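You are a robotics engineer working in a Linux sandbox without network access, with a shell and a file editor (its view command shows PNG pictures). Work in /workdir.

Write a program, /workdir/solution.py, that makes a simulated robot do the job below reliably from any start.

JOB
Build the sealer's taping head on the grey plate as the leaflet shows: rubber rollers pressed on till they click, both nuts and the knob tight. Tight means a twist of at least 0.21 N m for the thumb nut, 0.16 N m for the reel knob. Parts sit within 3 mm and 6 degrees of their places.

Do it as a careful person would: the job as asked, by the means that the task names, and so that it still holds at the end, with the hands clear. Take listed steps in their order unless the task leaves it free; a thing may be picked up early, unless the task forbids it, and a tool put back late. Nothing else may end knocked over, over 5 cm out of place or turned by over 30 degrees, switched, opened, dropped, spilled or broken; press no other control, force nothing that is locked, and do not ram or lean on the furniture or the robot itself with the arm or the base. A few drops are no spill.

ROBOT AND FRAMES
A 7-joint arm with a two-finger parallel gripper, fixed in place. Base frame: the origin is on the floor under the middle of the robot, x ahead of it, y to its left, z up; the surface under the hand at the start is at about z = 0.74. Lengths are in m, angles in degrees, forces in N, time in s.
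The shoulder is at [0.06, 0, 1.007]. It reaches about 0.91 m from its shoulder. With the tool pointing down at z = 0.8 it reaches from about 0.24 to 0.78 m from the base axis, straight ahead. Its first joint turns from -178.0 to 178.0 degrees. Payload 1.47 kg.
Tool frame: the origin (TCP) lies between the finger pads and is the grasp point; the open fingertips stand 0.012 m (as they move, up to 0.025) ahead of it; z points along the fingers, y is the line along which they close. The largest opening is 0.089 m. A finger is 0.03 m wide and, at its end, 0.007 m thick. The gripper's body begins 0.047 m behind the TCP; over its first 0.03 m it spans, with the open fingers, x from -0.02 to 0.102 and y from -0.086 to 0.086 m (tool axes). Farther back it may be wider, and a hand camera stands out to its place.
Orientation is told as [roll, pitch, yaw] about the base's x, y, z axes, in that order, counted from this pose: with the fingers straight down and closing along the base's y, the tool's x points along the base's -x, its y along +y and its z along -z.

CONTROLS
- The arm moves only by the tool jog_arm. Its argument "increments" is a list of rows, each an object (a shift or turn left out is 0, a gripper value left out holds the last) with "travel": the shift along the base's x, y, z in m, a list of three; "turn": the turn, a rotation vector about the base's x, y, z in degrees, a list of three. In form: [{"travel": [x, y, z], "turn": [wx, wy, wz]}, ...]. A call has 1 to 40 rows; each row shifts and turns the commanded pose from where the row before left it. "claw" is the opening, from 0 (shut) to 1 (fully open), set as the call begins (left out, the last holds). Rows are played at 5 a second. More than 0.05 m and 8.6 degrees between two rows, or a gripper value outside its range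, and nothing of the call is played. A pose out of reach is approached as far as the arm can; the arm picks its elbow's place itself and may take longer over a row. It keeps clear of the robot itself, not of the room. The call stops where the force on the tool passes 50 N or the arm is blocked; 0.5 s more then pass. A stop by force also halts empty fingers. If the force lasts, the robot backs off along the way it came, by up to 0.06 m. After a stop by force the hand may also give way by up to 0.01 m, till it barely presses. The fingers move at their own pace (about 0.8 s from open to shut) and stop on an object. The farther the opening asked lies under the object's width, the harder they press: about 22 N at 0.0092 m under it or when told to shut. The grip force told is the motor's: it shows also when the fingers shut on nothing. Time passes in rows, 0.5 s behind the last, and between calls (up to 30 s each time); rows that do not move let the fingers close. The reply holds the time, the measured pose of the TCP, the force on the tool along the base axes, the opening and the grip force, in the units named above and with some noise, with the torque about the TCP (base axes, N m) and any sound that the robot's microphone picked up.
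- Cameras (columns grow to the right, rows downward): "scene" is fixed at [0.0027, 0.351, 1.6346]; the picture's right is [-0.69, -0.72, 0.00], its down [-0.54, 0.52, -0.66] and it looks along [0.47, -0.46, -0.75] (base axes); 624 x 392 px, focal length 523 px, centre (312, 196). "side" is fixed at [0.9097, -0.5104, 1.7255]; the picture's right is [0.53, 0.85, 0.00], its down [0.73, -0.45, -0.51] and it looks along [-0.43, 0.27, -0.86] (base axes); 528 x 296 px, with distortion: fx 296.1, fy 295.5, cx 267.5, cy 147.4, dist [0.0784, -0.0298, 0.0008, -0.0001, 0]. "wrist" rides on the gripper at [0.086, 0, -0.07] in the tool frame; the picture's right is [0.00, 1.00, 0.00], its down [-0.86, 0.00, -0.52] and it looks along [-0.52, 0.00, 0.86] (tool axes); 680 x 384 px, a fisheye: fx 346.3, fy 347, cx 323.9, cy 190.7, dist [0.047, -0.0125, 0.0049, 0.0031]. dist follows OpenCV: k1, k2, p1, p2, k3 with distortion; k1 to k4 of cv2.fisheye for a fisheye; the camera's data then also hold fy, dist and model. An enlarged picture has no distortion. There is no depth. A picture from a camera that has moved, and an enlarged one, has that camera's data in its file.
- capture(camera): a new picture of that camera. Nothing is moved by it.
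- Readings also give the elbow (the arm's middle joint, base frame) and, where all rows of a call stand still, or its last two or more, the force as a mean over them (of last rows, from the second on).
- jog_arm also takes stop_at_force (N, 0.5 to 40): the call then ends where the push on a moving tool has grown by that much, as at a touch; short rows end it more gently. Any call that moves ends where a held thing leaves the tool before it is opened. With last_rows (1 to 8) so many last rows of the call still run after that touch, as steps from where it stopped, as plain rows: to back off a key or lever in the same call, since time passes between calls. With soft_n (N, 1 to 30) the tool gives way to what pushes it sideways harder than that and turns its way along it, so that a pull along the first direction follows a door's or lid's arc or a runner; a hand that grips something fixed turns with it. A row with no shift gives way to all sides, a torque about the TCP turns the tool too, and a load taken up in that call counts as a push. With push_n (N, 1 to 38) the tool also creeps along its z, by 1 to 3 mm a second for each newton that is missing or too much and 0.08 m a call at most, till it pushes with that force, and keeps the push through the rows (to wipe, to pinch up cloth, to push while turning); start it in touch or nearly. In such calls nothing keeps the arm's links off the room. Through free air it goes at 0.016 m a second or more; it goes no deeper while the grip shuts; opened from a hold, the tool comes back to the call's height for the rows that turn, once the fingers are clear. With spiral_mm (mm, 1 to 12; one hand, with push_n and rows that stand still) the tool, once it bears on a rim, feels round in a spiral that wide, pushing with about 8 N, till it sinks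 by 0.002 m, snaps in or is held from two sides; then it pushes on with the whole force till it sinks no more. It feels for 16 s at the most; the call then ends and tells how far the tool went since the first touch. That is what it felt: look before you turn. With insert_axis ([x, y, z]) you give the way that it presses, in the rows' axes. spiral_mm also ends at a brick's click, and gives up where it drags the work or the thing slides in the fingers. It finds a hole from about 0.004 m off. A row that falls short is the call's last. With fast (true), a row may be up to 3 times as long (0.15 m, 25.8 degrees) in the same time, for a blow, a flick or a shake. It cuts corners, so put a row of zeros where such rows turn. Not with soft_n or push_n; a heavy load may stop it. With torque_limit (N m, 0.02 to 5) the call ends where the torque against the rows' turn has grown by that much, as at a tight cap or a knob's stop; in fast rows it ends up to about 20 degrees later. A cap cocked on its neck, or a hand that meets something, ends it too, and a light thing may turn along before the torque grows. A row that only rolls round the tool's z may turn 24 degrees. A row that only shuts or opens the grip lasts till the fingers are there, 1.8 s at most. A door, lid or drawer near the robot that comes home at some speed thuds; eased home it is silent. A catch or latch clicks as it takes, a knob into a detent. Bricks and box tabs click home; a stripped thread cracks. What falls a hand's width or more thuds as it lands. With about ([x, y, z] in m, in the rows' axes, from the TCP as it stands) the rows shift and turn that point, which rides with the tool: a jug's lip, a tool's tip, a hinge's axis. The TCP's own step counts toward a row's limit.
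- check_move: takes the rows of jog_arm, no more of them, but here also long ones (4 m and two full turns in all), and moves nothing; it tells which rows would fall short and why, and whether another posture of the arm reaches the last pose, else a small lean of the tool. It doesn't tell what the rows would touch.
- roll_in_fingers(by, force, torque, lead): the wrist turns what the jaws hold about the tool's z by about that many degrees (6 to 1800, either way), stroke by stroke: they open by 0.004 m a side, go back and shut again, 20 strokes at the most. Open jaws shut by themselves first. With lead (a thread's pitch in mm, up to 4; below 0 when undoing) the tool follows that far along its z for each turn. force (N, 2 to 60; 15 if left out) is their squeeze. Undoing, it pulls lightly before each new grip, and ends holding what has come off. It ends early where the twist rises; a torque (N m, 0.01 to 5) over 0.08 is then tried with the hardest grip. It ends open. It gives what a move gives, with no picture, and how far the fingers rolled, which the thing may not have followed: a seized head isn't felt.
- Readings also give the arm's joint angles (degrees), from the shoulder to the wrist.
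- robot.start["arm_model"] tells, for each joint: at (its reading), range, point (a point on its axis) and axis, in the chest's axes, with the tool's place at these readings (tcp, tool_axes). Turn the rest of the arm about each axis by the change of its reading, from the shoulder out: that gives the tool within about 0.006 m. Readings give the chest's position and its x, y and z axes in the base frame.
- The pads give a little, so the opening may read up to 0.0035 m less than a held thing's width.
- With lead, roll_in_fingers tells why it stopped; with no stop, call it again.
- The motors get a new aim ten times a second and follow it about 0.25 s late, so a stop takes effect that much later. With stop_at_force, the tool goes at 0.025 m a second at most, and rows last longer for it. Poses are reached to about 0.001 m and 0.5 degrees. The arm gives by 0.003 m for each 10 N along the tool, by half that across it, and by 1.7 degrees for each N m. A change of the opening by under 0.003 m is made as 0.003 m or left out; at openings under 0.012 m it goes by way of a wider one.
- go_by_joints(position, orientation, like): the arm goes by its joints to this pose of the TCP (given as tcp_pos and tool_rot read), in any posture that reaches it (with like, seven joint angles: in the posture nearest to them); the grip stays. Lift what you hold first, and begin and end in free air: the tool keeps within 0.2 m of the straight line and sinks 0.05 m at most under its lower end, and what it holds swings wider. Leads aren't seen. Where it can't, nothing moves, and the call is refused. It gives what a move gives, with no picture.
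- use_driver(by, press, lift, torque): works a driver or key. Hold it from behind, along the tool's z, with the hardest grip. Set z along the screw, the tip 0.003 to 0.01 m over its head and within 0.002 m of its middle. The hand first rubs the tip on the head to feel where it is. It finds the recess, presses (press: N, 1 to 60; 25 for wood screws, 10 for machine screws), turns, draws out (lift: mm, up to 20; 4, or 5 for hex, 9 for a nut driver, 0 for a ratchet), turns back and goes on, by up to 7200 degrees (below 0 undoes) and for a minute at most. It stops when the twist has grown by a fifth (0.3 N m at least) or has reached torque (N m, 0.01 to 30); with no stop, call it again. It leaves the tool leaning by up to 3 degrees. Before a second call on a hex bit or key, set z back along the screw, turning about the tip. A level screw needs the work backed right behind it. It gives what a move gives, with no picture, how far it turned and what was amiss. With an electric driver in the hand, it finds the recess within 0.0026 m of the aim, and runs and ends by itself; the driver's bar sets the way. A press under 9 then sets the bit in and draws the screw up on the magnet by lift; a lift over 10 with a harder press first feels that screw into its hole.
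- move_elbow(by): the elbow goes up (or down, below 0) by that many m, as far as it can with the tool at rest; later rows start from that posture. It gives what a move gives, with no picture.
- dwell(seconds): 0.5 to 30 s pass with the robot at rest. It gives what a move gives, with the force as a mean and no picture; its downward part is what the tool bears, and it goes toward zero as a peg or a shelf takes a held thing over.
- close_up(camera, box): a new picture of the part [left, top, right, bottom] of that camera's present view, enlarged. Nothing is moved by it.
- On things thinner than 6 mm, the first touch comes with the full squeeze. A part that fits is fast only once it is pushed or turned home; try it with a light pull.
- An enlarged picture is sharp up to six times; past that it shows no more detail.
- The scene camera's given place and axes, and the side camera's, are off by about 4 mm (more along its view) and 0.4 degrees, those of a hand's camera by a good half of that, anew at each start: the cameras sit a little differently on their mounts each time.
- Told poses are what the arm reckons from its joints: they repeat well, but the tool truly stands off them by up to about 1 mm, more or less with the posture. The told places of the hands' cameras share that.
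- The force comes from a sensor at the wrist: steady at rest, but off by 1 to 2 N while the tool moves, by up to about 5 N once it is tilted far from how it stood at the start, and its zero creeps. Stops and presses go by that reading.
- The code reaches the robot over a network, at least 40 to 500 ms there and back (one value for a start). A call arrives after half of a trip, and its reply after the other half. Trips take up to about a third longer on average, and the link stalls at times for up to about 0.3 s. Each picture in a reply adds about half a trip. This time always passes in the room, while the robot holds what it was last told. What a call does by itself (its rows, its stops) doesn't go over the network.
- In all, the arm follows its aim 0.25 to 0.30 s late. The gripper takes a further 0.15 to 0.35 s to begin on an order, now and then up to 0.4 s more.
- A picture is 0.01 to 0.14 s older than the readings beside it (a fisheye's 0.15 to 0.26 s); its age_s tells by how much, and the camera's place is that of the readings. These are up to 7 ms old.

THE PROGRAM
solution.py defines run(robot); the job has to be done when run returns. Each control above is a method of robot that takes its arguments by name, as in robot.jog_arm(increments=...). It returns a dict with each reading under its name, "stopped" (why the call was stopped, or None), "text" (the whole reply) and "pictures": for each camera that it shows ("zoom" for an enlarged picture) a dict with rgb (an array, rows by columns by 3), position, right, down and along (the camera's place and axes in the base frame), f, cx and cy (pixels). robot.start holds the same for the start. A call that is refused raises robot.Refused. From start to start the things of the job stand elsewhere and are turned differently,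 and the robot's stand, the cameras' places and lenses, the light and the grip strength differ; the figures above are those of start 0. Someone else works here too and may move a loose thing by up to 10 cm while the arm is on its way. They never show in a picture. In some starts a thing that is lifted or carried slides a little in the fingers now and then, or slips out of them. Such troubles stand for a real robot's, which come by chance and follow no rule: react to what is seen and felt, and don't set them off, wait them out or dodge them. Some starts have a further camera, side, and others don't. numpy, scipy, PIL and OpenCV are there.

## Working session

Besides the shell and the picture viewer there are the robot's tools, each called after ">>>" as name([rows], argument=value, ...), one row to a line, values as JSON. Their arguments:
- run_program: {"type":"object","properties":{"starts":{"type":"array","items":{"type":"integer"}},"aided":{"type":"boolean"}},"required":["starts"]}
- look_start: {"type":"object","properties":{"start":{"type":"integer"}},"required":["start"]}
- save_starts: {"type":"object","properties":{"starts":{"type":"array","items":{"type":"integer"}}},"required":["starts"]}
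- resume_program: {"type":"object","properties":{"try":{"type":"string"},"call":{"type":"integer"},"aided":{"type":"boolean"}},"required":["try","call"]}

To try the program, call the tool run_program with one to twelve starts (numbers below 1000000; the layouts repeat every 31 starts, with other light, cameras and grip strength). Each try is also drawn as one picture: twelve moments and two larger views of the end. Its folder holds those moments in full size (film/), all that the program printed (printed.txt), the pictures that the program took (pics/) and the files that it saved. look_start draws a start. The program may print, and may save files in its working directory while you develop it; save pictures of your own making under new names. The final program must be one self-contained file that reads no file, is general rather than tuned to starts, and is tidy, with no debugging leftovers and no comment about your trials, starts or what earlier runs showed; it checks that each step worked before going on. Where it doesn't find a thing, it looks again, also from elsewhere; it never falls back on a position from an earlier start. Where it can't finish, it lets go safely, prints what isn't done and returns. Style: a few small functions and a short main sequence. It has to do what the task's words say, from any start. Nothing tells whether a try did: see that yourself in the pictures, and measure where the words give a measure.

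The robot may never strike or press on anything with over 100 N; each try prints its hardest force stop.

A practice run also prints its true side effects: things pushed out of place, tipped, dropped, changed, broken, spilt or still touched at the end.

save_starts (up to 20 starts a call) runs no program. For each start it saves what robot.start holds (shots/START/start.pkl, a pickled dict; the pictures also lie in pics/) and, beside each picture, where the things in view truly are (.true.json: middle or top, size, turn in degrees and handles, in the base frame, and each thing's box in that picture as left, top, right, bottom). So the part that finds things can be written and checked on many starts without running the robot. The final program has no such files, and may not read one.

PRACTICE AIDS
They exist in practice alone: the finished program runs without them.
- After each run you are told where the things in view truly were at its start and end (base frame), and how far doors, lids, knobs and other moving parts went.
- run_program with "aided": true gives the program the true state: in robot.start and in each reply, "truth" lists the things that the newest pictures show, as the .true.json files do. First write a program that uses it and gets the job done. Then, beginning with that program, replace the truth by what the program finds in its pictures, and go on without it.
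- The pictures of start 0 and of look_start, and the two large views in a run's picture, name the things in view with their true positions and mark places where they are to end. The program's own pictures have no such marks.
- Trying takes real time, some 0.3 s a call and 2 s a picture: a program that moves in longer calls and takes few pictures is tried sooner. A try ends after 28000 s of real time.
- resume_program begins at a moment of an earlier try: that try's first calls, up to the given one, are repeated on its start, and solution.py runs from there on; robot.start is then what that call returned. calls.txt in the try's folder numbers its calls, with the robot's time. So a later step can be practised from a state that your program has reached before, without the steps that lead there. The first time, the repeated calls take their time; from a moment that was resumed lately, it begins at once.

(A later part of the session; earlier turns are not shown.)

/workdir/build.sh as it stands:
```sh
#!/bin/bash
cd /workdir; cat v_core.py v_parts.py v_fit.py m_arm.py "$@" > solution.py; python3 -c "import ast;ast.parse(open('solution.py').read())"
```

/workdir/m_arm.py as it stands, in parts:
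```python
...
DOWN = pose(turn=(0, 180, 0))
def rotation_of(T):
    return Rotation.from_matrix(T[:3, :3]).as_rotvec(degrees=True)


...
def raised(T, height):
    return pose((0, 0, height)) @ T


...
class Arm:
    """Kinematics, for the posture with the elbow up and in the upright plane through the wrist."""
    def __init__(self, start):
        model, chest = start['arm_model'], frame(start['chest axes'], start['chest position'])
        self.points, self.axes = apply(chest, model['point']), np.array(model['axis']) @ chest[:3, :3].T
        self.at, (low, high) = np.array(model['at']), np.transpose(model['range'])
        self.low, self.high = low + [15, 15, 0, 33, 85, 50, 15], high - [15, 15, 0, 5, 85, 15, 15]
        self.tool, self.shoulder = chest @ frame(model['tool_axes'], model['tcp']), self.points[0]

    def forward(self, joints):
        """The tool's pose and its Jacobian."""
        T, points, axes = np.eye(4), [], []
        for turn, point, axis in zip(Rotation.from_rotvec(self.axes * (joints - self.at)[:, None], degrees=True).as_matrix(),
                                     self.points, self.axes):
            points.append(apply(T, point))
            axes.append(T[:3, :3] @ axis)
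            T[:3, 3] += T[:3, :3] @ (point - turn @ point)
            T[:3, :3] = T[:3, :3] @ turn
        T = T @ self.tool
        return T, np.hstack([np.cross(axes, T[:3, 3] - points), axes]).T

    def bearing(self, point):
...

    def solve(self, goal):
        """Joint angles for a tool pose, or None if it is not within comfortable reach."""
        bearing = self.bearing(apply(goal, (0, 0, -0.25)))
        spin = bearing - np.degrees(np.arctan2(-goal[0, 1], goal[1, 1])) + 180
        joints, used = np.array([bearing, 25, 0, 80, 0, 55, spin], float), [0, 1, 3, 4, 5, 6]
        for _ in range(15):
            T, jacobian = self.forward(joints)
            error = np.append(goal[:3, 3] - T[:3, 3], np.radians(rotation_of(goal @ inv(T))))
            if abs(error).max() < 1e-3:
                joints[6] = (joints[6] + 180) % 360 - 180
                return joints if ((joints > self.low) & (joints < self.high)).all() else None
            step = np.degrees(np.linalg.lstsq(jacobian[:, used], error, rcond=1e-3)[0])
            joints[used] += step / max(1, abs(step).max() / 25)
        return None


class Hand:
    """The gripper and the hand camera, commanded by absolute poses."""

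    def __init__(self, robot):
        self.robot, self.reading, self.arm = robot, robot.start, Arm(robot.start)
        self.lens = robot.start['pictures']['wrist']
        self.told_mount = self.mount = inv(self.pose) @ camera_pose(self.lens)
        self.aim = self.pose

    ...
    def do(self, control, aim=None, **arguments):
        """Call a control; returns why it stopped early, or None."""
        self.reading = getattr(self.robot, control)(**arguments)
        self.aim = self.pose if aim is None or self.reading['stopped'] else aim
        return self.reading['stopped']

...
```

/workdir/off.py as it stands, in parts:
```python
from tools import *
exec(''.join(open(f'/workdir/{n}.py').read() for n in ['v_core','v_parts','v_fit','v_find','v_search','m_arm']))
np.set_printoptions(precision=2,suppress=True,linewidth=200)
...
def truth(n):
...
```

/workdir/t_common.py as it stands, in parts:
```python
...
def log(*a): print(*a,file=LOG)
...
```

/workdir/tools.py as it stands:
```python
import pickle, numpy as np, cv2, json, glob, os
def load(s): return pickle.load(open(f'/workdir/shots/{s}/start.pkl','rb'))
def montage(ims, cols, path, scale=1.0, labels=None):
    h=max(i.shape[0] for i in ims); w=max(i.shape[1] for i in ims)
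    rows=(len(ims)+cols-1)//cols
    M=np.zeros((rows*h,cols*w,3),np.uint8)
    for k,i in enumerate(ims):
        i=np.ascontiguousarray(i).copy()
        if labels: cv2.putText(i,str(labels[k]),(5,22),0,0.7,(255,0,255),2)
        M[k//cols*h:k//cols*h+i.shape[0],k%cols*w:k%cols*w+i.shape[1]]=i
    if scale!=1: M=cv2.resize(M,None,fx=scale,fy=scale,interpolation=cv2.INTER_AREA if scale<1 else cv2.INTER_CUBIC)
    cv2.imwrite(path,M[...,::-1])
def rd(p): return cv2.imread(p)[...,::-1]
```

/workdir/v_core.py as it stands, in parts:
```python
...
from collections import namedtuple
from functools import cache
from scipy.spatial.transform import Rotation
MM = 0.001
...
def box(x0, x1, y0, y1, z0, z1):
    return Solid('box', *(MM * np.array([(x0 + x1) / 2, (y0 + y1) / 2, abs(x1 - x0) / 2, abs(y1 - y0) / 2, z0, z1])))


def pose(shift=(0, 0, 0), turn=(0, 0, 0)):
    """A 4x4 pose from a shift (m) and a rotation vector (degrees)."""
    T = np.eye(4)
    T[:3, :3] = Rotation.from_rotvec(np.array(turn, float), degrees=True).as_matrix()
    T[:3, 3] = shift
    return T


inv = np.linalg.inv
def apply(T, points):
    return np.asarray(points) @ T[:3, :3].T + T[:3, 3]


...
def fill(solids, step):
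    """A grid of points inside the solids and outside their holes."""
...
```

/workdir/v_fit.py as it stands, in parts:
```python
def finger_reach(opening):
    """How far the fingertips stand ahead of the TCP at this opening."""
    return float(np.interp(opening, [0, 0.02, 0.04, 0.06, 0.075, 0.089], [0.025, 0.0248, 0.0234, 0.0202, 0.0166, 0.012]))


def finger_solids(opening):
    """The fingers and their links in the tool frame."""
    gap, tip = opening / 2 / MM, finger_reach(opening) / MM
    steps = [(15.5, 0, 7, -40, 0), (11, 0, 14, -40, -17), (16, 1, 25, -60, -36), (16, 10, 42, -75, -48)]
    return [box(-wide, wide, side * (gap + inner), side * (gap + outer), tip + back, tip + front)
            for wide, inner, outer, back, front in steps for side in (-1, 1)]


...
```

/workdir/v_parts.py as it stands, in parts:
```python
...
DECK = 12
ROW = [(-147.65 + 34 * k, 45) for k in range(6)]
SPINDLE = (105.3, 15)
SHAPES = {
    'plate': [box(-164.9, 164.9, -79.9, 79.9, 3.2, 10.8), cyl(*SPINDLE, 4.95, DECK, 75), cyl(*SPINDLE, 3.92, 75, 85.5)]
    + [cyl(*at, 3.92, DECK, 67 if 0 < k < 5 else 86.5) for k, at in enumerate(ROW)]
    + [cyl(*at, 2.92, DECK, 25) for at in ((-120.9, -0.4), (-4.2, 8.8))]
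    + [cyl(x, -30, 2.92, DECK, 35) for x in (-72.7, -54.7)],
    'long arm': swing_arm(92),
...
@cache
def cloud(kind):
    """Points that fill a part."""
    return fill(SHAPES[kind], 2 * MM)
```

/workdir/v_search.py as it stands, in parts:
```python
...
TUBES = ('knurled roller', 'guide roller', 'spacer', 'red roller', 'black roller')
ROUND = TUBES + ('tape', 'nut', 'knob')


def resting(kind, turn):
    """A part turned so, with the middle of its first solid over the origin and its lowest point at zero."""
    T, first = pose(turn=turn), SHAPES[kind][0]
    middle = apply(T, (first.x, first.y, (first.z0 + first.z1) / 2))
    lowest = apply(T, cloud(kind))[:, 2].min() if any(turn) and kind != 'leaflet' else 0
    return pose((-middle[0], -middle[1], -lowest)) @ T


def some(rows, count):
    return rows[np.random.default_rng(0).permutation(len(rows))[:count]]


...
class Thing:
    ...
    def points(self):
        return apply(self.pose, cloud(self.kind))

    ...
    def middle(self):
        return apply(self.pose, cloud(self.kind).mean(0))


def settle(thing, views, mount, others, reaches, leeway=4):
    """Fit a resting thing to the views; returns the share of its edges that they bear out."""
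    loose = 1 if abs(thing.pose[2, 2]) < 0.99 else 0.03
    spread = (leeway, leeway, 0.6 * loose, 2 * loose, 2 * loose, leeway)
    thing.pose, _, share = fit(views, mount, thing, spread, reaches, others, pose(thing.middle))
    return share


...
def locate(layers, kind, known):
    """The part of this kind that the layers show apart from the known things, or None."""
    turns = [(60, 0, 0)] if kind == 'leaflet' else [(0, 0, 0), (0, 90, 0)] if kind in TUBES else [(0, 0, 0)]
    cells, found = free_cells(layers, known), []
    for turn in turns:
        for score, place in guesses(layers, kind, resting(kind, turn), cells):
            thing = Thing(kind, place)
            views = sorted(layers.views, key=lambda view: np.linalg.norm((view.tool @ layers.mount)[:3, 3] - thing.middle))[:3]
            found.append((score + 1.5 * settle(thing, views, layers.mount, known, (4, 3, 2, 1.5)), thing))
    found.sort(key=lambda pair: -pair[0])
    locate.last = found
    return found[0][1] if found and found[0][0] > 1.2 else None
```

```bash
cd /workdir
python3 - <<'E'
s=open('v_parts.py').read()
s=s.replace('''def cloud(kind):
    """Points that fill a part."""
    return fill(SHAPES[kind], 2 * MM)''','''def cloud(kind):
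    """Points that fill a part."""
    return fill(SHAPES[kind], (4 if kind in ('plate', 'leaflet', 'peg board', 'tape') else 2.5) * MM)''')
open('v_parts.py','w').write(s)
s=open('m_arm.py').read()
s=s.replace('''        """The tool's pose and its Jacobian."""''','''        """The tool's pose, and a point and the direction of each joint's axis."""''')
s=s.replace('''        T = T @ self.tool
        return T, np.hstack([np.cross(axes, T[:3, 3] - points), axes]).T
''','''        return T @ self.tool, np.array(points), np.array(axes)
''')
s=s.replace('''            T, jacobian = self.forward(joints)
''','''            T, points, axes = self.forward(joints)
            jacobian = np.hstack([np.cross(axes, T[:3, 3] - points), axes]).T
''')
open('m_arm.py','w').write(s)
s=open('v_search.py').read()
s=s.replace("found.append((score + 1.5 * settle(thing, views, layers.mount, known, (4, 3, 2, 1.5)), thing))","""unusual = 0.2 * (turn != turns[0])
            found.append((score - unusual + 1.5 * settle(thing, views, layers.mount, known, (4, 3, 2, 1.5)), thing))""")
s=s.replace("""    turns = [(60, 0, 0)] if kind == 'leaflet' else [(0, 0, 0), (0, 90, 0)] if kind in TUBES else [(0, 0, 0)]
""","""    turns = RESTS.get(kind, [UPRIGHT])
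""")
s=s.replace("ROUND = TUBES + ('tape', 'nut', 'knob')\n","""ROUND = TUBES + ('tape', 'nut', 'knob')
UPRIGHT, LYING = (0, 0, 0), (0, 90, 0)
RESTS = {'leaflet': [(60, 0, 0)], 'red roller': [LYING, UPRIGHT], 'black roller': [LYING, UPRIGHT],
         'knurled roller': [UPRIGHT, LYING], 'guide roller': [UPRIGHT, LYING], 'spacer': [UPRIGHT, LYING]}
""").replace("found[0][0] > 1.2","found[0][0] > 1.05")
open('v_search.py','w').write(s)
E
cat > m_plan.py <<'E'


# ---------------------------------------------------------------- planning grasps

PAD = 11 * MM
ANY = tuple(range(0, 360, 15))
Grip = namedtuple('Grip', 'height width spins offset', defaults=(ANY, 0))
GRIPS = {'long arm': Grip(45, 18), 'short arm': Grip(45, 18), 'knurled roller': Grip(44, 22), 'guide roller': Grip(44, 19),
         'spacer': Grip(47, 16), 'cover': Grip(13.5, 40, (0, 180)), 'nut': Grip(14, 27.5), 'red roller': Grip(35, 34),
         'black roller': Grip(35, 34), 'brush': Grip(37, 34, (90, 270)), 'hub': Grip(58, 22), 'tape': Grip(41, 19, ANY, 44.5),
         'knob': Grip(16, 39)}
TO_TAKE, TO_LET_GO = 16 * MM, 8 * MM
Plan = namedtuple('Plan', 'place tool goal')


def hand_solids(opening):
    wide = opening / 2 / MM + 45
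    return finger_solids(opening) + [box(-20, 20, -wide, wide, -77, -47), box(0, 118, -30, 30, -125, -50),
                                     box(-40, 40, -65, 65, -170, -77), box(-68, 0, -28, 28, -155, -78),
                                     box(-48, 48, -48, 48, -290, -170)]


def extents(solids):
    """Middles and half sizes of boxes."""
    return np.array([[(s.x, s.y, (s.z0 + s.z1) / 2), (s.a, s.b, (s.z1 - s.z0) / 2)] for s in solids]).transpose(1, 0, 2)


def lowest(tool, solids):
    middles, halves = extents(solids)
    return (apply(tool, middles)[:, 2] - halves @ abs(tool[2, :3])).min()


def gap(tool, solids, points):
    """The distance from boxes that ride with the tool to the nearest of the points (30 mm at most)."""
    middles, halves = extents(solids)
    local = apply(inv(tool), points)
    local = local[((local > (middles - halves).min(0) - 0.03) & (local < (middles + halves).max(0) + 0.03)).all(1)]
    return np.linalg.norm(np.maximum(abs(local[:, None] - middles) - halves, 0), axis=2).min(initial=0.03)


def room(arm, joints, solids, points, floor):
    """How far the hand and the forearm keep from the points, and all but the fingertips from the floor."""
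    tool, pivots, axes = arm.forward(joints)
    forearm = pivots[5] - np.linspace(0, 0.3, 7)[:, None] * axes[4]
    tall = points[points[:, 2] > forearm[:, 2].min() - 0.09]
    return min(gap(tool, solids, points), lowest(tool, solids[2:]) - floor, forearm[:, 2].min() - 0.06 - floor,
               np.linalg.norm(tall[:, None] - forearm, axis=2).min(initial=1) - 0.06)


def tilt(T):
    return np.degrees(np.arccos(min(abs(T[2, 2]), 1)))


def merit(arm, tool, opening, points, floor):
    """How good a pose is to take or leave a part in: roomy, upright and far from the wrist's limit."""
    joints = arm.solve(tool)
    if joints is None or arm.solve(raised(tool, 0.15)) is None:
        return -np.inf
    free = room(arm, joints, hand_solids(opening), points[points[:, 2] > floor + MM], floor)
    return -np.inf if free < 1.5 * MM else 12 * np.log(min(free, 12 * MM) / MM) - 0.3 * tilt(tool) - (joints[6] / 70) ** 2


def grasps(thing, leans):
    """Tool poses that close level on a part, each with the part's pose that it goes with."""
    grip, places = GRIPS[thing.kind], [thing.pose]
    height, width, floor = grip.height * MM, grip.width * MM, thing.points[:, 2].min()
    if thing.kind in TUBES and tilt(thing.pose) > 45:
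        height = cloud(thing.kind)[:, 2].mean()
        places.append(thing.pose @ pose((0, 0, 2 * height), (0, 180, 0)))
    for place, spin, lean in product(places, grip.spins, leans):
        tool = place @ pose((0, 0, height), (0, 0, spin)) @ DOWN @ pose((0, grip.offset * MM, 0), (0, lean, 0))
        tool = tool @ pose((0, 0, PAD - finger_reach(width)))
        if tool[2, 2] < -0.45 and abs(tool[2, 1]) < 0.12:
            tool = raised(tool, max(floor + 1.5 * MM - lowest(tool, finger_solids(width)), 0))
            if gap(tool, hand_solids(width + TO_TAKE), thing.points) > MM:
                yield place, tool


def best_goal(arm, kind, held, goals, points):
    """The merit of the best of the goals for a part that is held in this way, and that goal."""
    opening = GRIPS[kind].width * MM + TO_LET_GO
    return max(((merit(arm, goal @ inv(held), opening, points, goal[2, 3]), goal) for goal in goals),
               key=lambda pair: pair[0], default=(-np.inf, None))


def plan(arm, thing, leans, goals, points, shunned):
    """The best way to take a part and bring it to one of the goals, or None."""
    opening, floor = GRIPS[thing.kind].width * MM + TO_TAKE, thing.points[:, 2].min()
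    options = [(merit(arm, tool, opening, points, floor) - 15 * sum(abs(tool - other).max() < 0.3 for other in shunned), place, tool)
               for place, tool in grasps(thing, leans)]
    found, record = None, -np.inf
    for value, place, tool in sorted(options, key=lambda option: -option[0])[:16]:
        if value > record:
            other, goal = best_goal(arm, thing.kind, inv(tool) @ place, goals, points)
            if min(value, other) + (value - 30) / 10 > record:
                found, record = Plan(place, tool, goal), min(value, other) + (value - 30) / 10
    plan.record = record
    return found


def free_places(arm, thing, outline, points):
    """Upright poses for a part on bare table, inside the outline and within easy reach."""
    spots = np.mgrid[-1:1:0.015, -1:1:0.015].reshape(2, -1).T
    spots = spots[(outline.find_simplex(spots) >= 0) & (abs(np.hypot(*(spots - arm.shoulder[:2]).T) - 0.48) < 0.17)]
    taken, rest = cKDTree(points[:, :2]), resting(thing.kind, UPRIGHT)
    worth = np.minimum(taken.query(spots)[0], 0.1) - 0.05 * np.hypot(*(spots - thing.middle[:2]).T)
    goals = []
    for _ in range(4):
        spot = spots[worth.argmax()]
        worth[np.hypot(*(spots - spot).T) < 0.08] = -1
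        goals += [pose((*spot, TABLE), (0, 0, yaw)) @ rest for yaw in range(0, 360, 30)]
    feet = [apply(goal, some(cloud(thing.kind), 200))[:, :2] for goal in goals]
    return [goal for goal, foot in zip(goals, feet) if taken.query(foot)[0].min() > 0.012 and (outline.find_simplex(foot) >= 0).all()]


# ---------------------------------------------------------------- the leaflet's steps

Step = namedtuple('Step', 'kind base seat tip yaws')


def step(kind, at, height, tip, yaws=ANY, base='plate'):
    """A part, its seat on the plate or on an arm (mm), the height of the pin's tip, and the turns that it may have."""
    return Step(kind, base, pose(np.array([*at, height]) * MM), (tip - height) * MM, yaws)


STEPS = [step('long arm', ROW[1], DECK, 68, [-99]), step('short arm', ROW[4], DECK, 68, [-78]),
         step('knurled roller', ROW[2], DECK, 68), step('guide roller', ROW[3], DECK, 68),
         step('spacer', ROW[0], DECK, 88), step('spacer', ROW[5], DECK, 88),
         step('cover', (-62.65, 45), DECK + 58, 88, [0, 180]),
         step('nut', ROW[0], DECK + 63, 88), step('nut', ROW[5], DECK + 63, 88),
         step('red roller', (92, 0), 8, 60, base='long arm'), step('black roller', (74, 0), 8, 60, base='short arm'),
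         step('brush', (-63.7, -30), DECK, 36, [0]), step('hub', SPINDLE, DECK, 87, [0, 90, 180, 270]),
         step('tape', SPINDLE, DECK + 3, DECK + 45), step('knob', SPINDLE, DECK + 64, 87)]
E
sed -i 's/^from functools import cache/from functools import cache\nfrom itertools import product\nfrom scipy.spatial import Delaunay, cKDTree/' v_core.py
sed -i "s/'m_arm'\]/'m_arm','m_plan']/" off.py
cat > tmp/p1.py <<'E'
import sys; sys.path.insert(0,'/workdir')
from off import *
import time
for n in map(int,sys.argv[1:]):
    arm=Arm(load(n%31)); K=[Thing(*k) for k in pickle.load(open(f'tmp/known{n}.pkl','rb'))]
    outline=Delaunay(np.vstack([some(t.points,300)[:,:2] for t in K if t.kind!='leaflet'])); s=''; t0=time.time()
    for st in STEPS:
        t=[t for t in K if t.kind==st.kind and not t.fitted][0]; base=[t for t in K if t.kind==st.base][0]
        pts=np.vstack([o.points for o in K if o is not t]); goals=[base.pose@st.seat@pose(turn=(0,0,y)) for y in st.yaws]
        p=plan(arm,t,[0],goals,pts,[]); s+=f' {st.kind[:5]}'
        if p is None:
            fp=free_places(arm,t,outline,pts)
            p=plan(arm,t,range(-60,61,5),fp,pts,[])
            if p is None: s+=f' NOSTAGE(r{np.hypot(*(t.middle-arm.shoulder)[:2]):.2f},{len(fp)})'
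            else:
                s+=f'(r{np.hypot(*(t.middle-arm.shoulder)[:2]):.2f} t{tilt(p.tool):.0f} m{plan.record:.0f})'; t.pose=p.goal; p=plan(arm,t,[0],goals,pts,[])
        s+=f' {plan.record:.0f}'
        t.pose=p.goal if p else goals[0]; t.fitted=True
    print(n,s,f'{time.time()-t0:.0f}s')
E
python3 tmp/p1.py 63 65 68 70 > tmp/o1 & python3 tmp/p1.py 71 73 77 81 > tmp/o2; wait; cat tmp/o1 tmp/o2
```

```text
63  long  26 short 26 knurl 27 guide 25 space 24 space 24 cover 28 nut 30 nut(r0.78 t20 m23) 30 red r(r0.68 t29 m-2) 30 black(r0.54 t31 m6) 30 brush 20 hub(r0.76 t20 m23) 28 tape 14 knob 30 44s
65  long  25 short 26 knurl 27 guide 26 space 24 space 25 cover 29 nut 30 nut NOSTAGE(r0.78,0) -inf red r NOSTAGE(r0.32,24) -inf black NOSTAGE(r0.61,24) -inf brush 19 hub 28 tape(r0.84 t34 m17) 14 knob 30 34s
68  long  26 short 26 knurl 28 guide 26 space 24 space 25 cover 29 nut 30 nut 29 red r(r0.46 t30 m1) 30 black(r0.55 t35 m2) 30 brush(r0.22 t10 m26) 14 hub 28 tape(r0.74 t5 m28) 14 knob 30 35s
70  long (r0.83 t25 m21) 26 short 26 knurl 28 guide 26 space 25 space(r0.73 t32 m7) 24 cover 28 nut 30 nut 30 red r NOSTAGE(r0.78,36) -inf black NOSTAGE(r0.76,24) -inf brush 20 hub 28 tape(r0.81 t24 m22) 14 knob 30 30s
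71  long  26 short 26 knurl NOSTAGE(r0.67,48) -inf guide 26 space 24 space 25 cover 28 nut 30 nut(r0.83 t35 m18) 30 red r NOSTAGE(r0.68,25) -inf black NOSTAGE(r0.29,24) -inf brush 18 hub(r0.76 t15 m21) 28 tape 14 knob 30 27s
73  long  25 short 26 knurl 27 guide NOSTAGE(r0.43,36) -inf space 24 space NOSTAGE(r0.45,36) -inf cover 28 nut 30 nut 30 red r(r0.61 t28 m5) 30 black(r0.68 t28 m5) 30 brush 20 hub 28 tape(r0.75 t10 m26) 14 knob 30 36s
77  long  26 short 26 knurl 28 guide 26 space 25 space(r0.46 t31 m8) 25 cover 29 nut 30 nut(r0.82 t30 m20) 30 red r(r0.55 t30 m6) 30 black NOSTAGE(r0.34,24) -inf brush 19 hub(r0.74 t10 m26) 28 tape NOSTAGE(r0.87,0) -inf knob 30 41s
81  long  26 short 26 knurl 28 guide 26 space 25 space 25 cover 29 nut 29 nut(r0.87 t45 m11) 30 red r(r0.41 t29 m5) 30 black(r0.65 t29 m3) 30 brush 19 hub 28 tape(r0.87 t40 m16) 14 knob 30 31s
```

```bash
cd /workdir && cat > tmp/p2.py <<'E'
import sys; sys.path.insert(0,'/workdir')
from off import *
arm=Arm(load(0)); print(arm.low,arm.high); print(arm.points,arm.axes,arm.at)
for n,kind in ((65,'red roller'),(65,'black roller'),(73,'guide roller'),(70,'red roller')):
    arm=Arm(load(n%31)); K=[Thing(*k) for k in pickle.load(open(f'tmp/known{n}.pkl','rb'))]
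    arm.low-=100; arm.high+=100
    t=[t for t in K if t.kind==kind][0]; pts=np.vstack([o.points for o in K if o is not t]); fl=t.points[:,2].min(); print(n,kind,t.middle,fl)
    for place,tool in grasps(t,[-55,-35,35,55]):
        j=arm.solve(tool); S=hand_solids(GRIPS[kind].width*MM+TO_TAKE); P=pts[pts[:,2]>fl+MM]
        print('  tilt',round(tilt(tool)),'cam up' if tool[2,0]>0 else 'cam dn',None if j is None else j.round().astype(int),arm.solve(raised(tool,.15)) is not None,'gap %.0f low %.0f'%(gap(tool,S,P)/MM,(lowest(tool,S[2:])-fl)/MM),'' if j is None else 'room %.0f'%(room(arm,j,S,P,fl)/MM))
E
python3 tmp/p2.py
```

```text
[-160. -101. -175.   30.  -90.  -45. -160.] [160. 103. 175. 176.  90. 163. 160.]
[[ 0.06 -0.    1.01]
 [ 0.06 -0.    1.01]
 [ 0.03  0.04  1.3 ]
 [ 0.06 -0.    1.3 ]
 [ 0.27 -0.29  1.3 ]
 [ 0.27 -0.29  1.3 ]
 [ 0.31 -0.35  1.21]] [[ 0.    0.    1.  ]
 [ 0.8   0.61  0.  ]
 [-0.1   0.13  0.99]
 [ 0.81  0.59  0.  ]
 [ 0.58 -0.79 -0.22]
 [ 0.81  0.59  0.  ]
 [ 0.    0.   -1.  ]] [-52.65  -9.27  -1.23 112.02  -0.17  77.28 126.2 ]
65 red roller [0.36 0.09 0.76] 0.7378057623469454
  tilt 33 cam up [ 20  19   0 130  -7  64 173] True gap 11 low 20 room 11
  tilt 53 cam up [ 22  36   0 110  -8  87 174] True gap 11 low 17 room 11
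  tilt 53 cam dn [ 22  36   0 110  -8  87  -6] True gap 0 low -36 room -36
  tilt 33 cam dn [ 20  19   0 130  -7  64  -7] True gap 0 low 8 room 0
  tilt 57 cam dn [ -2   0   0 176 144  54   3] True gap 0 low -44 room -44
  tilt 37 cam dn [ 15  -5   0 165 145  19  19] True gap 0 low -1 room -1
  tilt 37 cam up [  15   -5    0  165  145   19 -161] True gap 0 low 19 room 0
  tilt 57 cam up [  -2    0    0  176  144   54 -177] True gap 0 low 13 room 0
65 black roller [ 0.65 -0.15  0.76] 0.7400149004454631
  tilt 35 cam up [ -9  34   0 110 -68  29 110] True gap 3 low 20 room 3
  tilt 55 cam up [ -2  37   0 112 -97  44 141] True gap 0 low 16 room 0
  tilt 55 cam dn [ -2  37   0 112 -97  44 -39] True gap 0 low -41 room -41
  tilt 35 cam dn [ -9  34   0 110 -68  29 -70] True gap 0 low 2 room 0
  tilt 55 cam dn None False gap 0 low -39 
  tilt 35 cam dn None False gap 0 low 4 
  tilt 35 cam up None False gap 0 low 20 
  tilt 55 cam up None False gap 0 low 16 
73 guide roller [0.44 0.19 0.75] 0.7404485886076474
  tilt 35 cam up [  20   35    0  102   10   76 -168] True gap 20 low 19 room 18
  tilt 55 cam up [  18   55    0   75   12  103 -168] True gap 6 low 16 room 6
  tilt 55 cam dn [ 18  55   0  75  12 103  12] True gap 0 low -39 room -39
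  tilt 35 cam dn [ 20  35   0 102  10  76  12] True gap 0 low 4 room 0
  tilt 55 cam dn [  37   11    0  155 -138   44  -11] True gap 0 low -40 room -40
  tilt 35 cam dn [  25   10    0  146 -124   15  -37] True gap 0 low 3 room 0
  tilt 35 cam up [  25   10    0  146 -124   15  143] True gap 10 low 19 room 10
  tilt 55 cam up [  37   11    0  155 -138   44  169] True gap 0 low 15 room 0
70 red roller [0.41 0.7  0.76] 0.7397240165559237
  tilt 35 cam up None False gap 8 low 20 
  tilt 55 cam up None False gap 0 low 16 
  tilt 55 cam dn None False gap 0 low -40 
  tilt 35 cam dn None False gap 0 low 3 
  tilt 55 cam dn None False gap 0 low -40 
  tilt 35 cam dn None False gap 0 low 3 
  tilt 35 cam up None False gap 0 low 20 
  tilt 55 cam up None False gap 0 low 16 
```

```bash
cd /workdir && python3 - <<'E'
s=open('m_arm.py').read()
s=s.replace("low + [15, 15, 0, 33, 85, 50, 15], high - [15, 15, 0, 5, 85, 15, 15]","low + [15, 15, 0, 33, 55, 25, 7], high - [15, 15, 0, 5, 55, 15, 7]")
a=s.index("    def solve(");b=s.index("class Hand")
s=s[:a]+'''    def solve(self, goal):
        """Joint angles for a tool pose, or None if it is not within comfortable reach."""
        bearing = self.bearing(apply(goal, (0, 0, -0.25)))
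        spin = bearing - np.degrees(np.arctan2(-goal[0, 1], goal[1, 1])) + 180
        for bend in (55, -25):
            joints = self.converge(np.array([bearing, 25, 0, 80, 0, bend, spin], float), goal)
            if joints is not None and ((joints > self.low) & (joints < self.high)).all():
                return joints
        return None

    def converge(self, joints, goal):
        used = [0, 1, 3, 4, 5, 6]
        for _ in range(15):
            T, points, axes = self.forward(joints)
            error = np.append(goal[:3, 3] - T[:3, 3], np.radians(rotation_of(goal @ inv(T))))
            if abs(error).max() < 1e-3:
                return (joints + 180) % 360 - 180
            jacobian = np.hstack([np.cross(axes, T[:3, 3] - points), axes]).T
            change = np.degrees(np.linalg.lstsq(jacobian[:, used], error, rcond=1e-3)[0])
            joints[used] += change / max(1, abs(change).max() / 25)
        return None


'''+s[b:]
open('m_arm.py','w').write(s)
s=open('m_plan.py').read()
a=s.index("def room(");b=s.index("# ---------------------------------------------------------------- the leaflet's")
s=s[:a]+'''def forearm_gap(arm, joints, points):
    _, pivots, axes = arm.forward(joints)
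    middles = pivots[5] - np.linspace(0, 0.3, 7)[:, None] * axes[4]
    tall = points[points[:, 2] > middles[:, 2].min() - 0.09]
    return min(middles[:, 2].min() - TABLE, np.linalg.norm(tall[:, None] - middles, axis=2).min(initial=1)) - 0.06


def tilt(T):
    return np.degrees(np.arccos(min(abs(T[2, 2]), 1)))


def merit(arm, tool, opening, points, floor):
    """How good a pose is to take or leave a part in (roomy, upright, easy to reach); not above zero if it won't do."""
    solids = hand_solids(opening)
    room = lowest(tool, solids[2:]) - floor - 2 * MM
    room = room > 0 and min(room, gap(tool, solids, points[points[:, 2] > floor + MM]))
    joints = [arm.solve(raised(tool, height)) for height in (0, 0.15)] if room > 1.5 * MM else [None]
    if any(q is None for q in joints) or abs(joints[0] - joints[1]).max() > 50 or forearm_gap(arm, joints[0], points) < 5 * MM:
        return 0
    return 30 + 12 * np.log(min(room, 12 * MM) / MM) - 0.3 * tilt(tool) - (joints[0][6] / 70) ** 2 - (joints[0][4] / 50) ** 2


def grasps(thing, leans):
    """Tool poses that close level on a part, each with the part's pose that it goes with."""
    grip, places = GRIPS[thing.kind], [thing.pose]
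    width, floor = grip.width * MM, thing.points[:, 2].min()
    if thing.kind in TUBES and tilt(thing.pose) > 45:
        places.append(thing.pose @ pose((0, 0, 2 * cloud(thing.kind)[:, 2].mean()), (0, 180, 0)))
    for place, spin, lean in product(places, grip.spins, leans):
        tool = place @ pose((0, 0, grip.height * MM), (0, 0, spin)) @ DOWN @ pose((0, grip.offset * MM, 0), (0, lean, 0))
        tool = tool @ pose((0, 0, PAD - finger_reach(width)))
        if tool[2, 2] < -0.45 and abs(tool[2, 1]) < 0.12:
            tool = raised(tool, max(floor + 1.5 * MM - lowest(tool, finger_solids(width)), 0))
            if gap(tool, hand_solids(width + TO_TAKE), thing.points) > MM:
                yield place, tool


def ranked_grasps(arm, thing, leans, points, shunned=()):
    """The grasps that will do, best first; those like the shunned ones come last."""
    opening, floor, options = GRIPS[thing.kind].width * MM + TO_TAKE, thing.points[:, 2].min(), []
    for place, tool in grasps(thing, leans):
        value = merit(arm, tool, opening, points, floor) / (1 + sum(abs(tool - other).max() < 0.3 for other in shunned))
        options += [(value, place, tool)] * (value > 0)
    return sorted(options, key=lambda option: -option[0])


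def best_goal(arm, kind, held, goals, points):
    """The merit of the best of the goals for a part that is held in this way, and that goal."""
    opening = GRIPS[kind].width * MM + TO_LET_GO
    return max(((merit(arm, goal @ inv(held), opening, points, apply(goal, cloud(kind))[:, 2].min()), goal) for goal in goals),
               key=lambda pair: pair[0], default=(0, None))


def plan(arm, thing, leans, goals, points, shunned):
    """The best way to take a part and bring it to one of the goals, or None."""
    found, record = None, 0
    for value, place, tool in ranked_grasps(arm, thing, leans, points, shunned):
        if value > record + 2:
            other, goal = best_goal(arm, thing.kind, inv(tool) @ place, goals, points)
            if min(value, other) > record:
                found, record = Plan(place, tool, goal), min(value, other)
    plan.record = record
    return found


def free_places(arm, kind, turn, outline, points):
    """Poses for a part on bare table, inside the outline and within easy reach."""
    def leeway(spots):
        return np.minimum(taken.query(spots)[0], 0.015 - (spots @ outline.equations[:, :2].T + outline.equations[:, 2]).max(1))

    taken, spots, goals = cKDTree(points[:, :2]), np.mgrid[-1:1:0.015, -1:1:0.015].reshape(2, -1).T, []
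    spots = spots[abs(np.hypot(*(spots - arm.shoulder[:2]).T) - 0.48) < 0.17]
    worth = leeway(spots)
    for _ in range(6):
        spot = spots[worth.argmax()]
        worth[np.hypot(*(spots - spot).T) < 0.08] = -1
        goals += [pose((*spot, TABLE), (0, 0, yaw)) @ resting(kind, turn) for yaw in range(0, 360, 30)]
    return [goal for goal in goals if leeway(apply(goal, some(cloud(kind), 200))[:, :2]).min() > 0.018]


def plan_regrasp(arm, thing, outline, points, shunned):
    """A way to stand a part up within easy reach, or else to lay it where there is room to stand it up."""
    def can_be_stood_up(goal):
        return any(value > 30 for value, _, _ in ranked_grasps(arm, Thing(thing.kind, goal), (-40, 40), points))

    found = plan(arm, thing, range(-60, 61, 5), free_places(arm, thing.kind, UPRIGHT, outline, points), points, shunned)
    if found or thing.kind not in TUBES:
        return found
    goals = list(filter(can_be_stood_up, free_places(arm, thing.kind, LYING, outline, points)))
    return plan(arm, thing, range(-130, 131, 10), goals, points, shunned)


'''+s[b:]
s=s.replace("'red roller': Grip(35, 34)","'red roller': Grip(37, 34)").replace("'black roller': Grip(35, 34)","'black roller': Grip(37, 34)")
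open('m_plan.py','w').write(s)
E
sed -i 's/import Delaunay, cKDTree/import ConvexHull, cKDTree/' v_core.py
cat > tmp/p1.py <<'E'
import sys; sys.path.insert(0,'/workdir')
from off import *
import time
for n in map(int,sys.argv[1:]):
    arm=Arm(load(n%31)); K=[Thing(*k) for k in pickle.load(open(f'tmp/known{n}.pkl','rb'))]
    outline=ConvexHull(np.vstack([t.points[:,:2] for t in K if t.kind!='leaflet'])); s=''; t0=time.time()
    for st in STEPS:
        t=[t for t in K if t.kind==st.kind and not t.fitted][0]; base=[t for t in K if t.kind==st.base][0]
        pts=np.vstack([o.points for o in K if o is not t]); goals=[base.pose@st.seat@pose(turn=(0,0,y)) for y in st.yaws]
        for k in range(4):
            p=plan(arm,t,[0],goals,pts,[])
            if p: break
            p=plan_regrasp(arm,t,outline,pts,[]); s+=f' {st.kind[:5]}'
            if p is None: s+=f' NOSTAGE(r{np.hypot(*(t.middle-arm.shoulder)[:2]):.2f})'; break
            s+=f'(r{np.hypot(*(t.middle-arm.shoulder)[:2]):.2f} t{tilt(p.tool):.0f} m{plan.record:.0f}{" L" if tilt(p.goal)>45 else ""})'; t.pose=p.goal
        t.pose=p.goal if p else goals[0]; t.fitted=True
    print(n,s,f'{time.time()-t0:.0f}s')
E
python3 tmp/p1.py 63 65 68 70 > tmp/o1 & python3 tmp/p1.py 71 73 77 81 > tmp/o2; wait; cat tmp/o1 tmp/o2
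```

```text
Traceback (most recent call last):
  File "/workdir/tmp/p1.py", line 11, in <module>
    p=plan(arm,t,[0],goals,pts,[])
  File "<string>", line 717, in plan
  File "<string>", line 703, in ranked_grasps
TypeError: can't multiply sequence by non-int of type 'numpy.bool'
Traceback (most recent call last):
  File "/workdir/tmp/p1.py", line 11, in <module>
    p=plan(arm,t,[0],goals,pts,[])
  File "<string>", line 717, in plan
  File "<string>", line 703, in ranked_grasps
TypeError: can't multiply sequence by non-int of type 'numpy.bool'
```

```bash
cd /workdir && python3 - <<'E'
s=open('m_plan.py').read()
s=s.replace("        options += [(value, place, tool)] * (value > 0)\n","        if value > 0:\n            options.append((value, place, tool))\n")
open('m_plan.py','w').write(s)
E
export OMP_NUM_THREADS=1 OPENBLAS_NUM_THREADS=1; python3 tmp/p1.py 63 65 68 70 > tmp/o1 & python3 tmp/p1.py 71 73 77 81 > tmp/o2; wait; cat tmp/o1 tmp/o2
```

```text
63  nut(r0.78 t20 m54) red r(r0.68 t29 m41) black(r0.54 t31 m42) hub(r0.76 t15 m55) 32s
65  nut(r0.78 t20 m54) red r(r0.32 t28 m42) black(r0.61 t0 m59 L) black(r0.52 t30 m42) tape(r0.84 t34 m49) 34s
68  red r(r0.46 t50 m41) black(r0.55 t30 m37) brush(r0.22 t10 m56) tape(r0.74 t5 m58) 23s
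70  long (r0.83 t25 m52) space(r0.73 t47 m37) red r NOSTAGE(r0.78) black NOSTAGE(r0.76) tape(r0.81 t24 m52) 39s
71  knurl(r0.67 t2 m59 L) knurl(r0.44 t30 m42) nut(r0.83 t30 m51) red r(r0.68 t30 m37) black(r0.29 t1 m59 L) black(r0.36 t30 m37) hub(r0.76 t15 m55) 35s
73  guide(r0.43 t30 m28) space(r0.45 t21 m34 L) space(r0.62 t30 m42) red r(r0.61 t28 m42) black(r0.68 t28 m42) tape(r0.75 t10 m57) 26s
77  space(r0.46 t31 m43) nut(r0.82 t30 m51) red r(r0.55 t60 m31) black(r0.34 t30 m42) hub(r0.74 t10 m57) tape(r0.87 t40 m48) 38s
81  nut(r0.87 t45 m46) red r(r0.41 t29 m42) black(r0.65 t49 m36) tape(r0.87 t40 m48) 30s
```

```bash
cd /workdir && python3 - <<'E'
s=open('m_plan.py').read()
s=s.replace("""    width, floor = grip.width * MM, thing.points[:, 2].min()
    if thing.kind in TUBES and tilt(thing.pose) > 45:
        places.append(thing.pose @ pose((0, 0, 2 * cloud(thing.kind)[:, 2].mean()), (0, 180, 0)))
""","""    opening, floor, roll = grip.width * MM + TO_TAKE, thing.points[:, 2].min(), 0.12
    if thing.kind in TUBES and tilt(thing.pose) > 45:
        places.append(thing.pose @ pose((0, 0, 2 * cloud(thing.kind)[:, 2].mean()), (0, 180, 0)))
        roll = 0.55
""")
s=s.replace("PAD - finger_reach(width)","PAD - finger_reach(grip.width * MM)").replace("abs(tool[2, 1]) < 0.12","abs(tool[2, 1]) < roll")
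s=s.replace("floor + 1.5 * MM - lowest(tool, finger_solids(width))","floor + 2.5 * MM - lowest(tool, finger_solids(opening))").replace("hand_solids(width + TO_TAKE), thing.points","hand_solids(opening), thing.points")
s=s.replace("- 0.3 * tilt(tool) - (joints[0][6] / 70) ** 2 - (joints[0][4] / 50) ** 2","- strain")
s=s.replace("    return 30 + 12","    strain = 0.3 * tilt(tool) + 40 * abs(tool[2, 1]) + (joints[0][4] / 50) ** 2 + (joints[0][6] / 70) ** 2\n    return 30 + 12")
open('m_plan.py','w').write(s)
E
export OMP_NUM_THREADS=1 OPENBLAS_NUM_THREADS=1; python3 tmp/p1.py 70 73 77 > tmp/o1 & python3 - <<'E'
import sys; sys.path.insert(0,'/workdir')
from off import *
R={}
for n in range(20):
    arm=Arm(load(n))
    for k,P in truth(n):
        R.setdefault(k,[]).append(np.hypot(*(Thing('red roller' if k=='roller' else k,P).middle-arm.shoulder)[:2]))
        if k=='plate': R.setdefault('pins',[]).extend(np.hypot(*(apply(P,np.array([[*ROW[0],0],[*SPINDLE,0],[-128,-46,0]])*MM)-arm.shoulder)[:,:2].T))
for k in R: print(k,np.sort(R[k])[[0,1,2,-4,-3,-2,-1]])
E
wait; cat tmp/o1
```

```text
plate [0.39 0.43 0.46 0.55 0.58 0.59 0.59]
pins [0.32 0.34 0.36 0.62 0.64 0.64 0.67]
long arm [0.25 0.36 0.37 0.65 0.65 0.75 0.84]
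short arm [0.25 0.27 0.28 0.51 0.61 0.62 0.63]
knurled roller [0.24 0.32 0.33 0.62 0.64 0.67 0.7 ]
guide roller [0.3  0.42 0.42 0.61 0.61 0.61 0.63]
spacer [0.26 0.29 0.3  0.67 0.69 0.71 0.74]
brush [0.22 0.25 0.3  0.65 0.66 0.67 0.74]
cover [0.27 0.29 0.3  0.4  0.41 0.44 0.7 ]
hub [0.57 0.61 0.61 0.71 0.74 0.76 0.76]
tape [0.61 0.63 0.7  0.86 0.87 0.87 0.88]
roller [0.22 0.29 0.29 0.7  0.7  0.77 0.79]
nut [0.44 0.46 0.47 0.82 0.83 0.85 0.87]
knob [0.46 0.49 0.54 0.75 0.78 0.78 0.83]
70  long (r0.83 t25 m52) space(r0.73 t47 m37) red r(r0.78 t33 m35) black(r0.76 t34 m35) tape(r0.81 t24 m52) 40s
73  guide(r0.43 t33 m34) space(r0.45 t55 m19) red r(r0.61 t28 m42) black(r0.68 t28 m42) tape(r0.75 t10 m57) 27s
77  space(r0.46 t31 m43) nut(r0.82 t25 m52) red r(r0.55 t33 m35) black(r0.34 t30 m42) hub(r0.74 t10 m57) tape(r0.87 t40 m48) 40s
```

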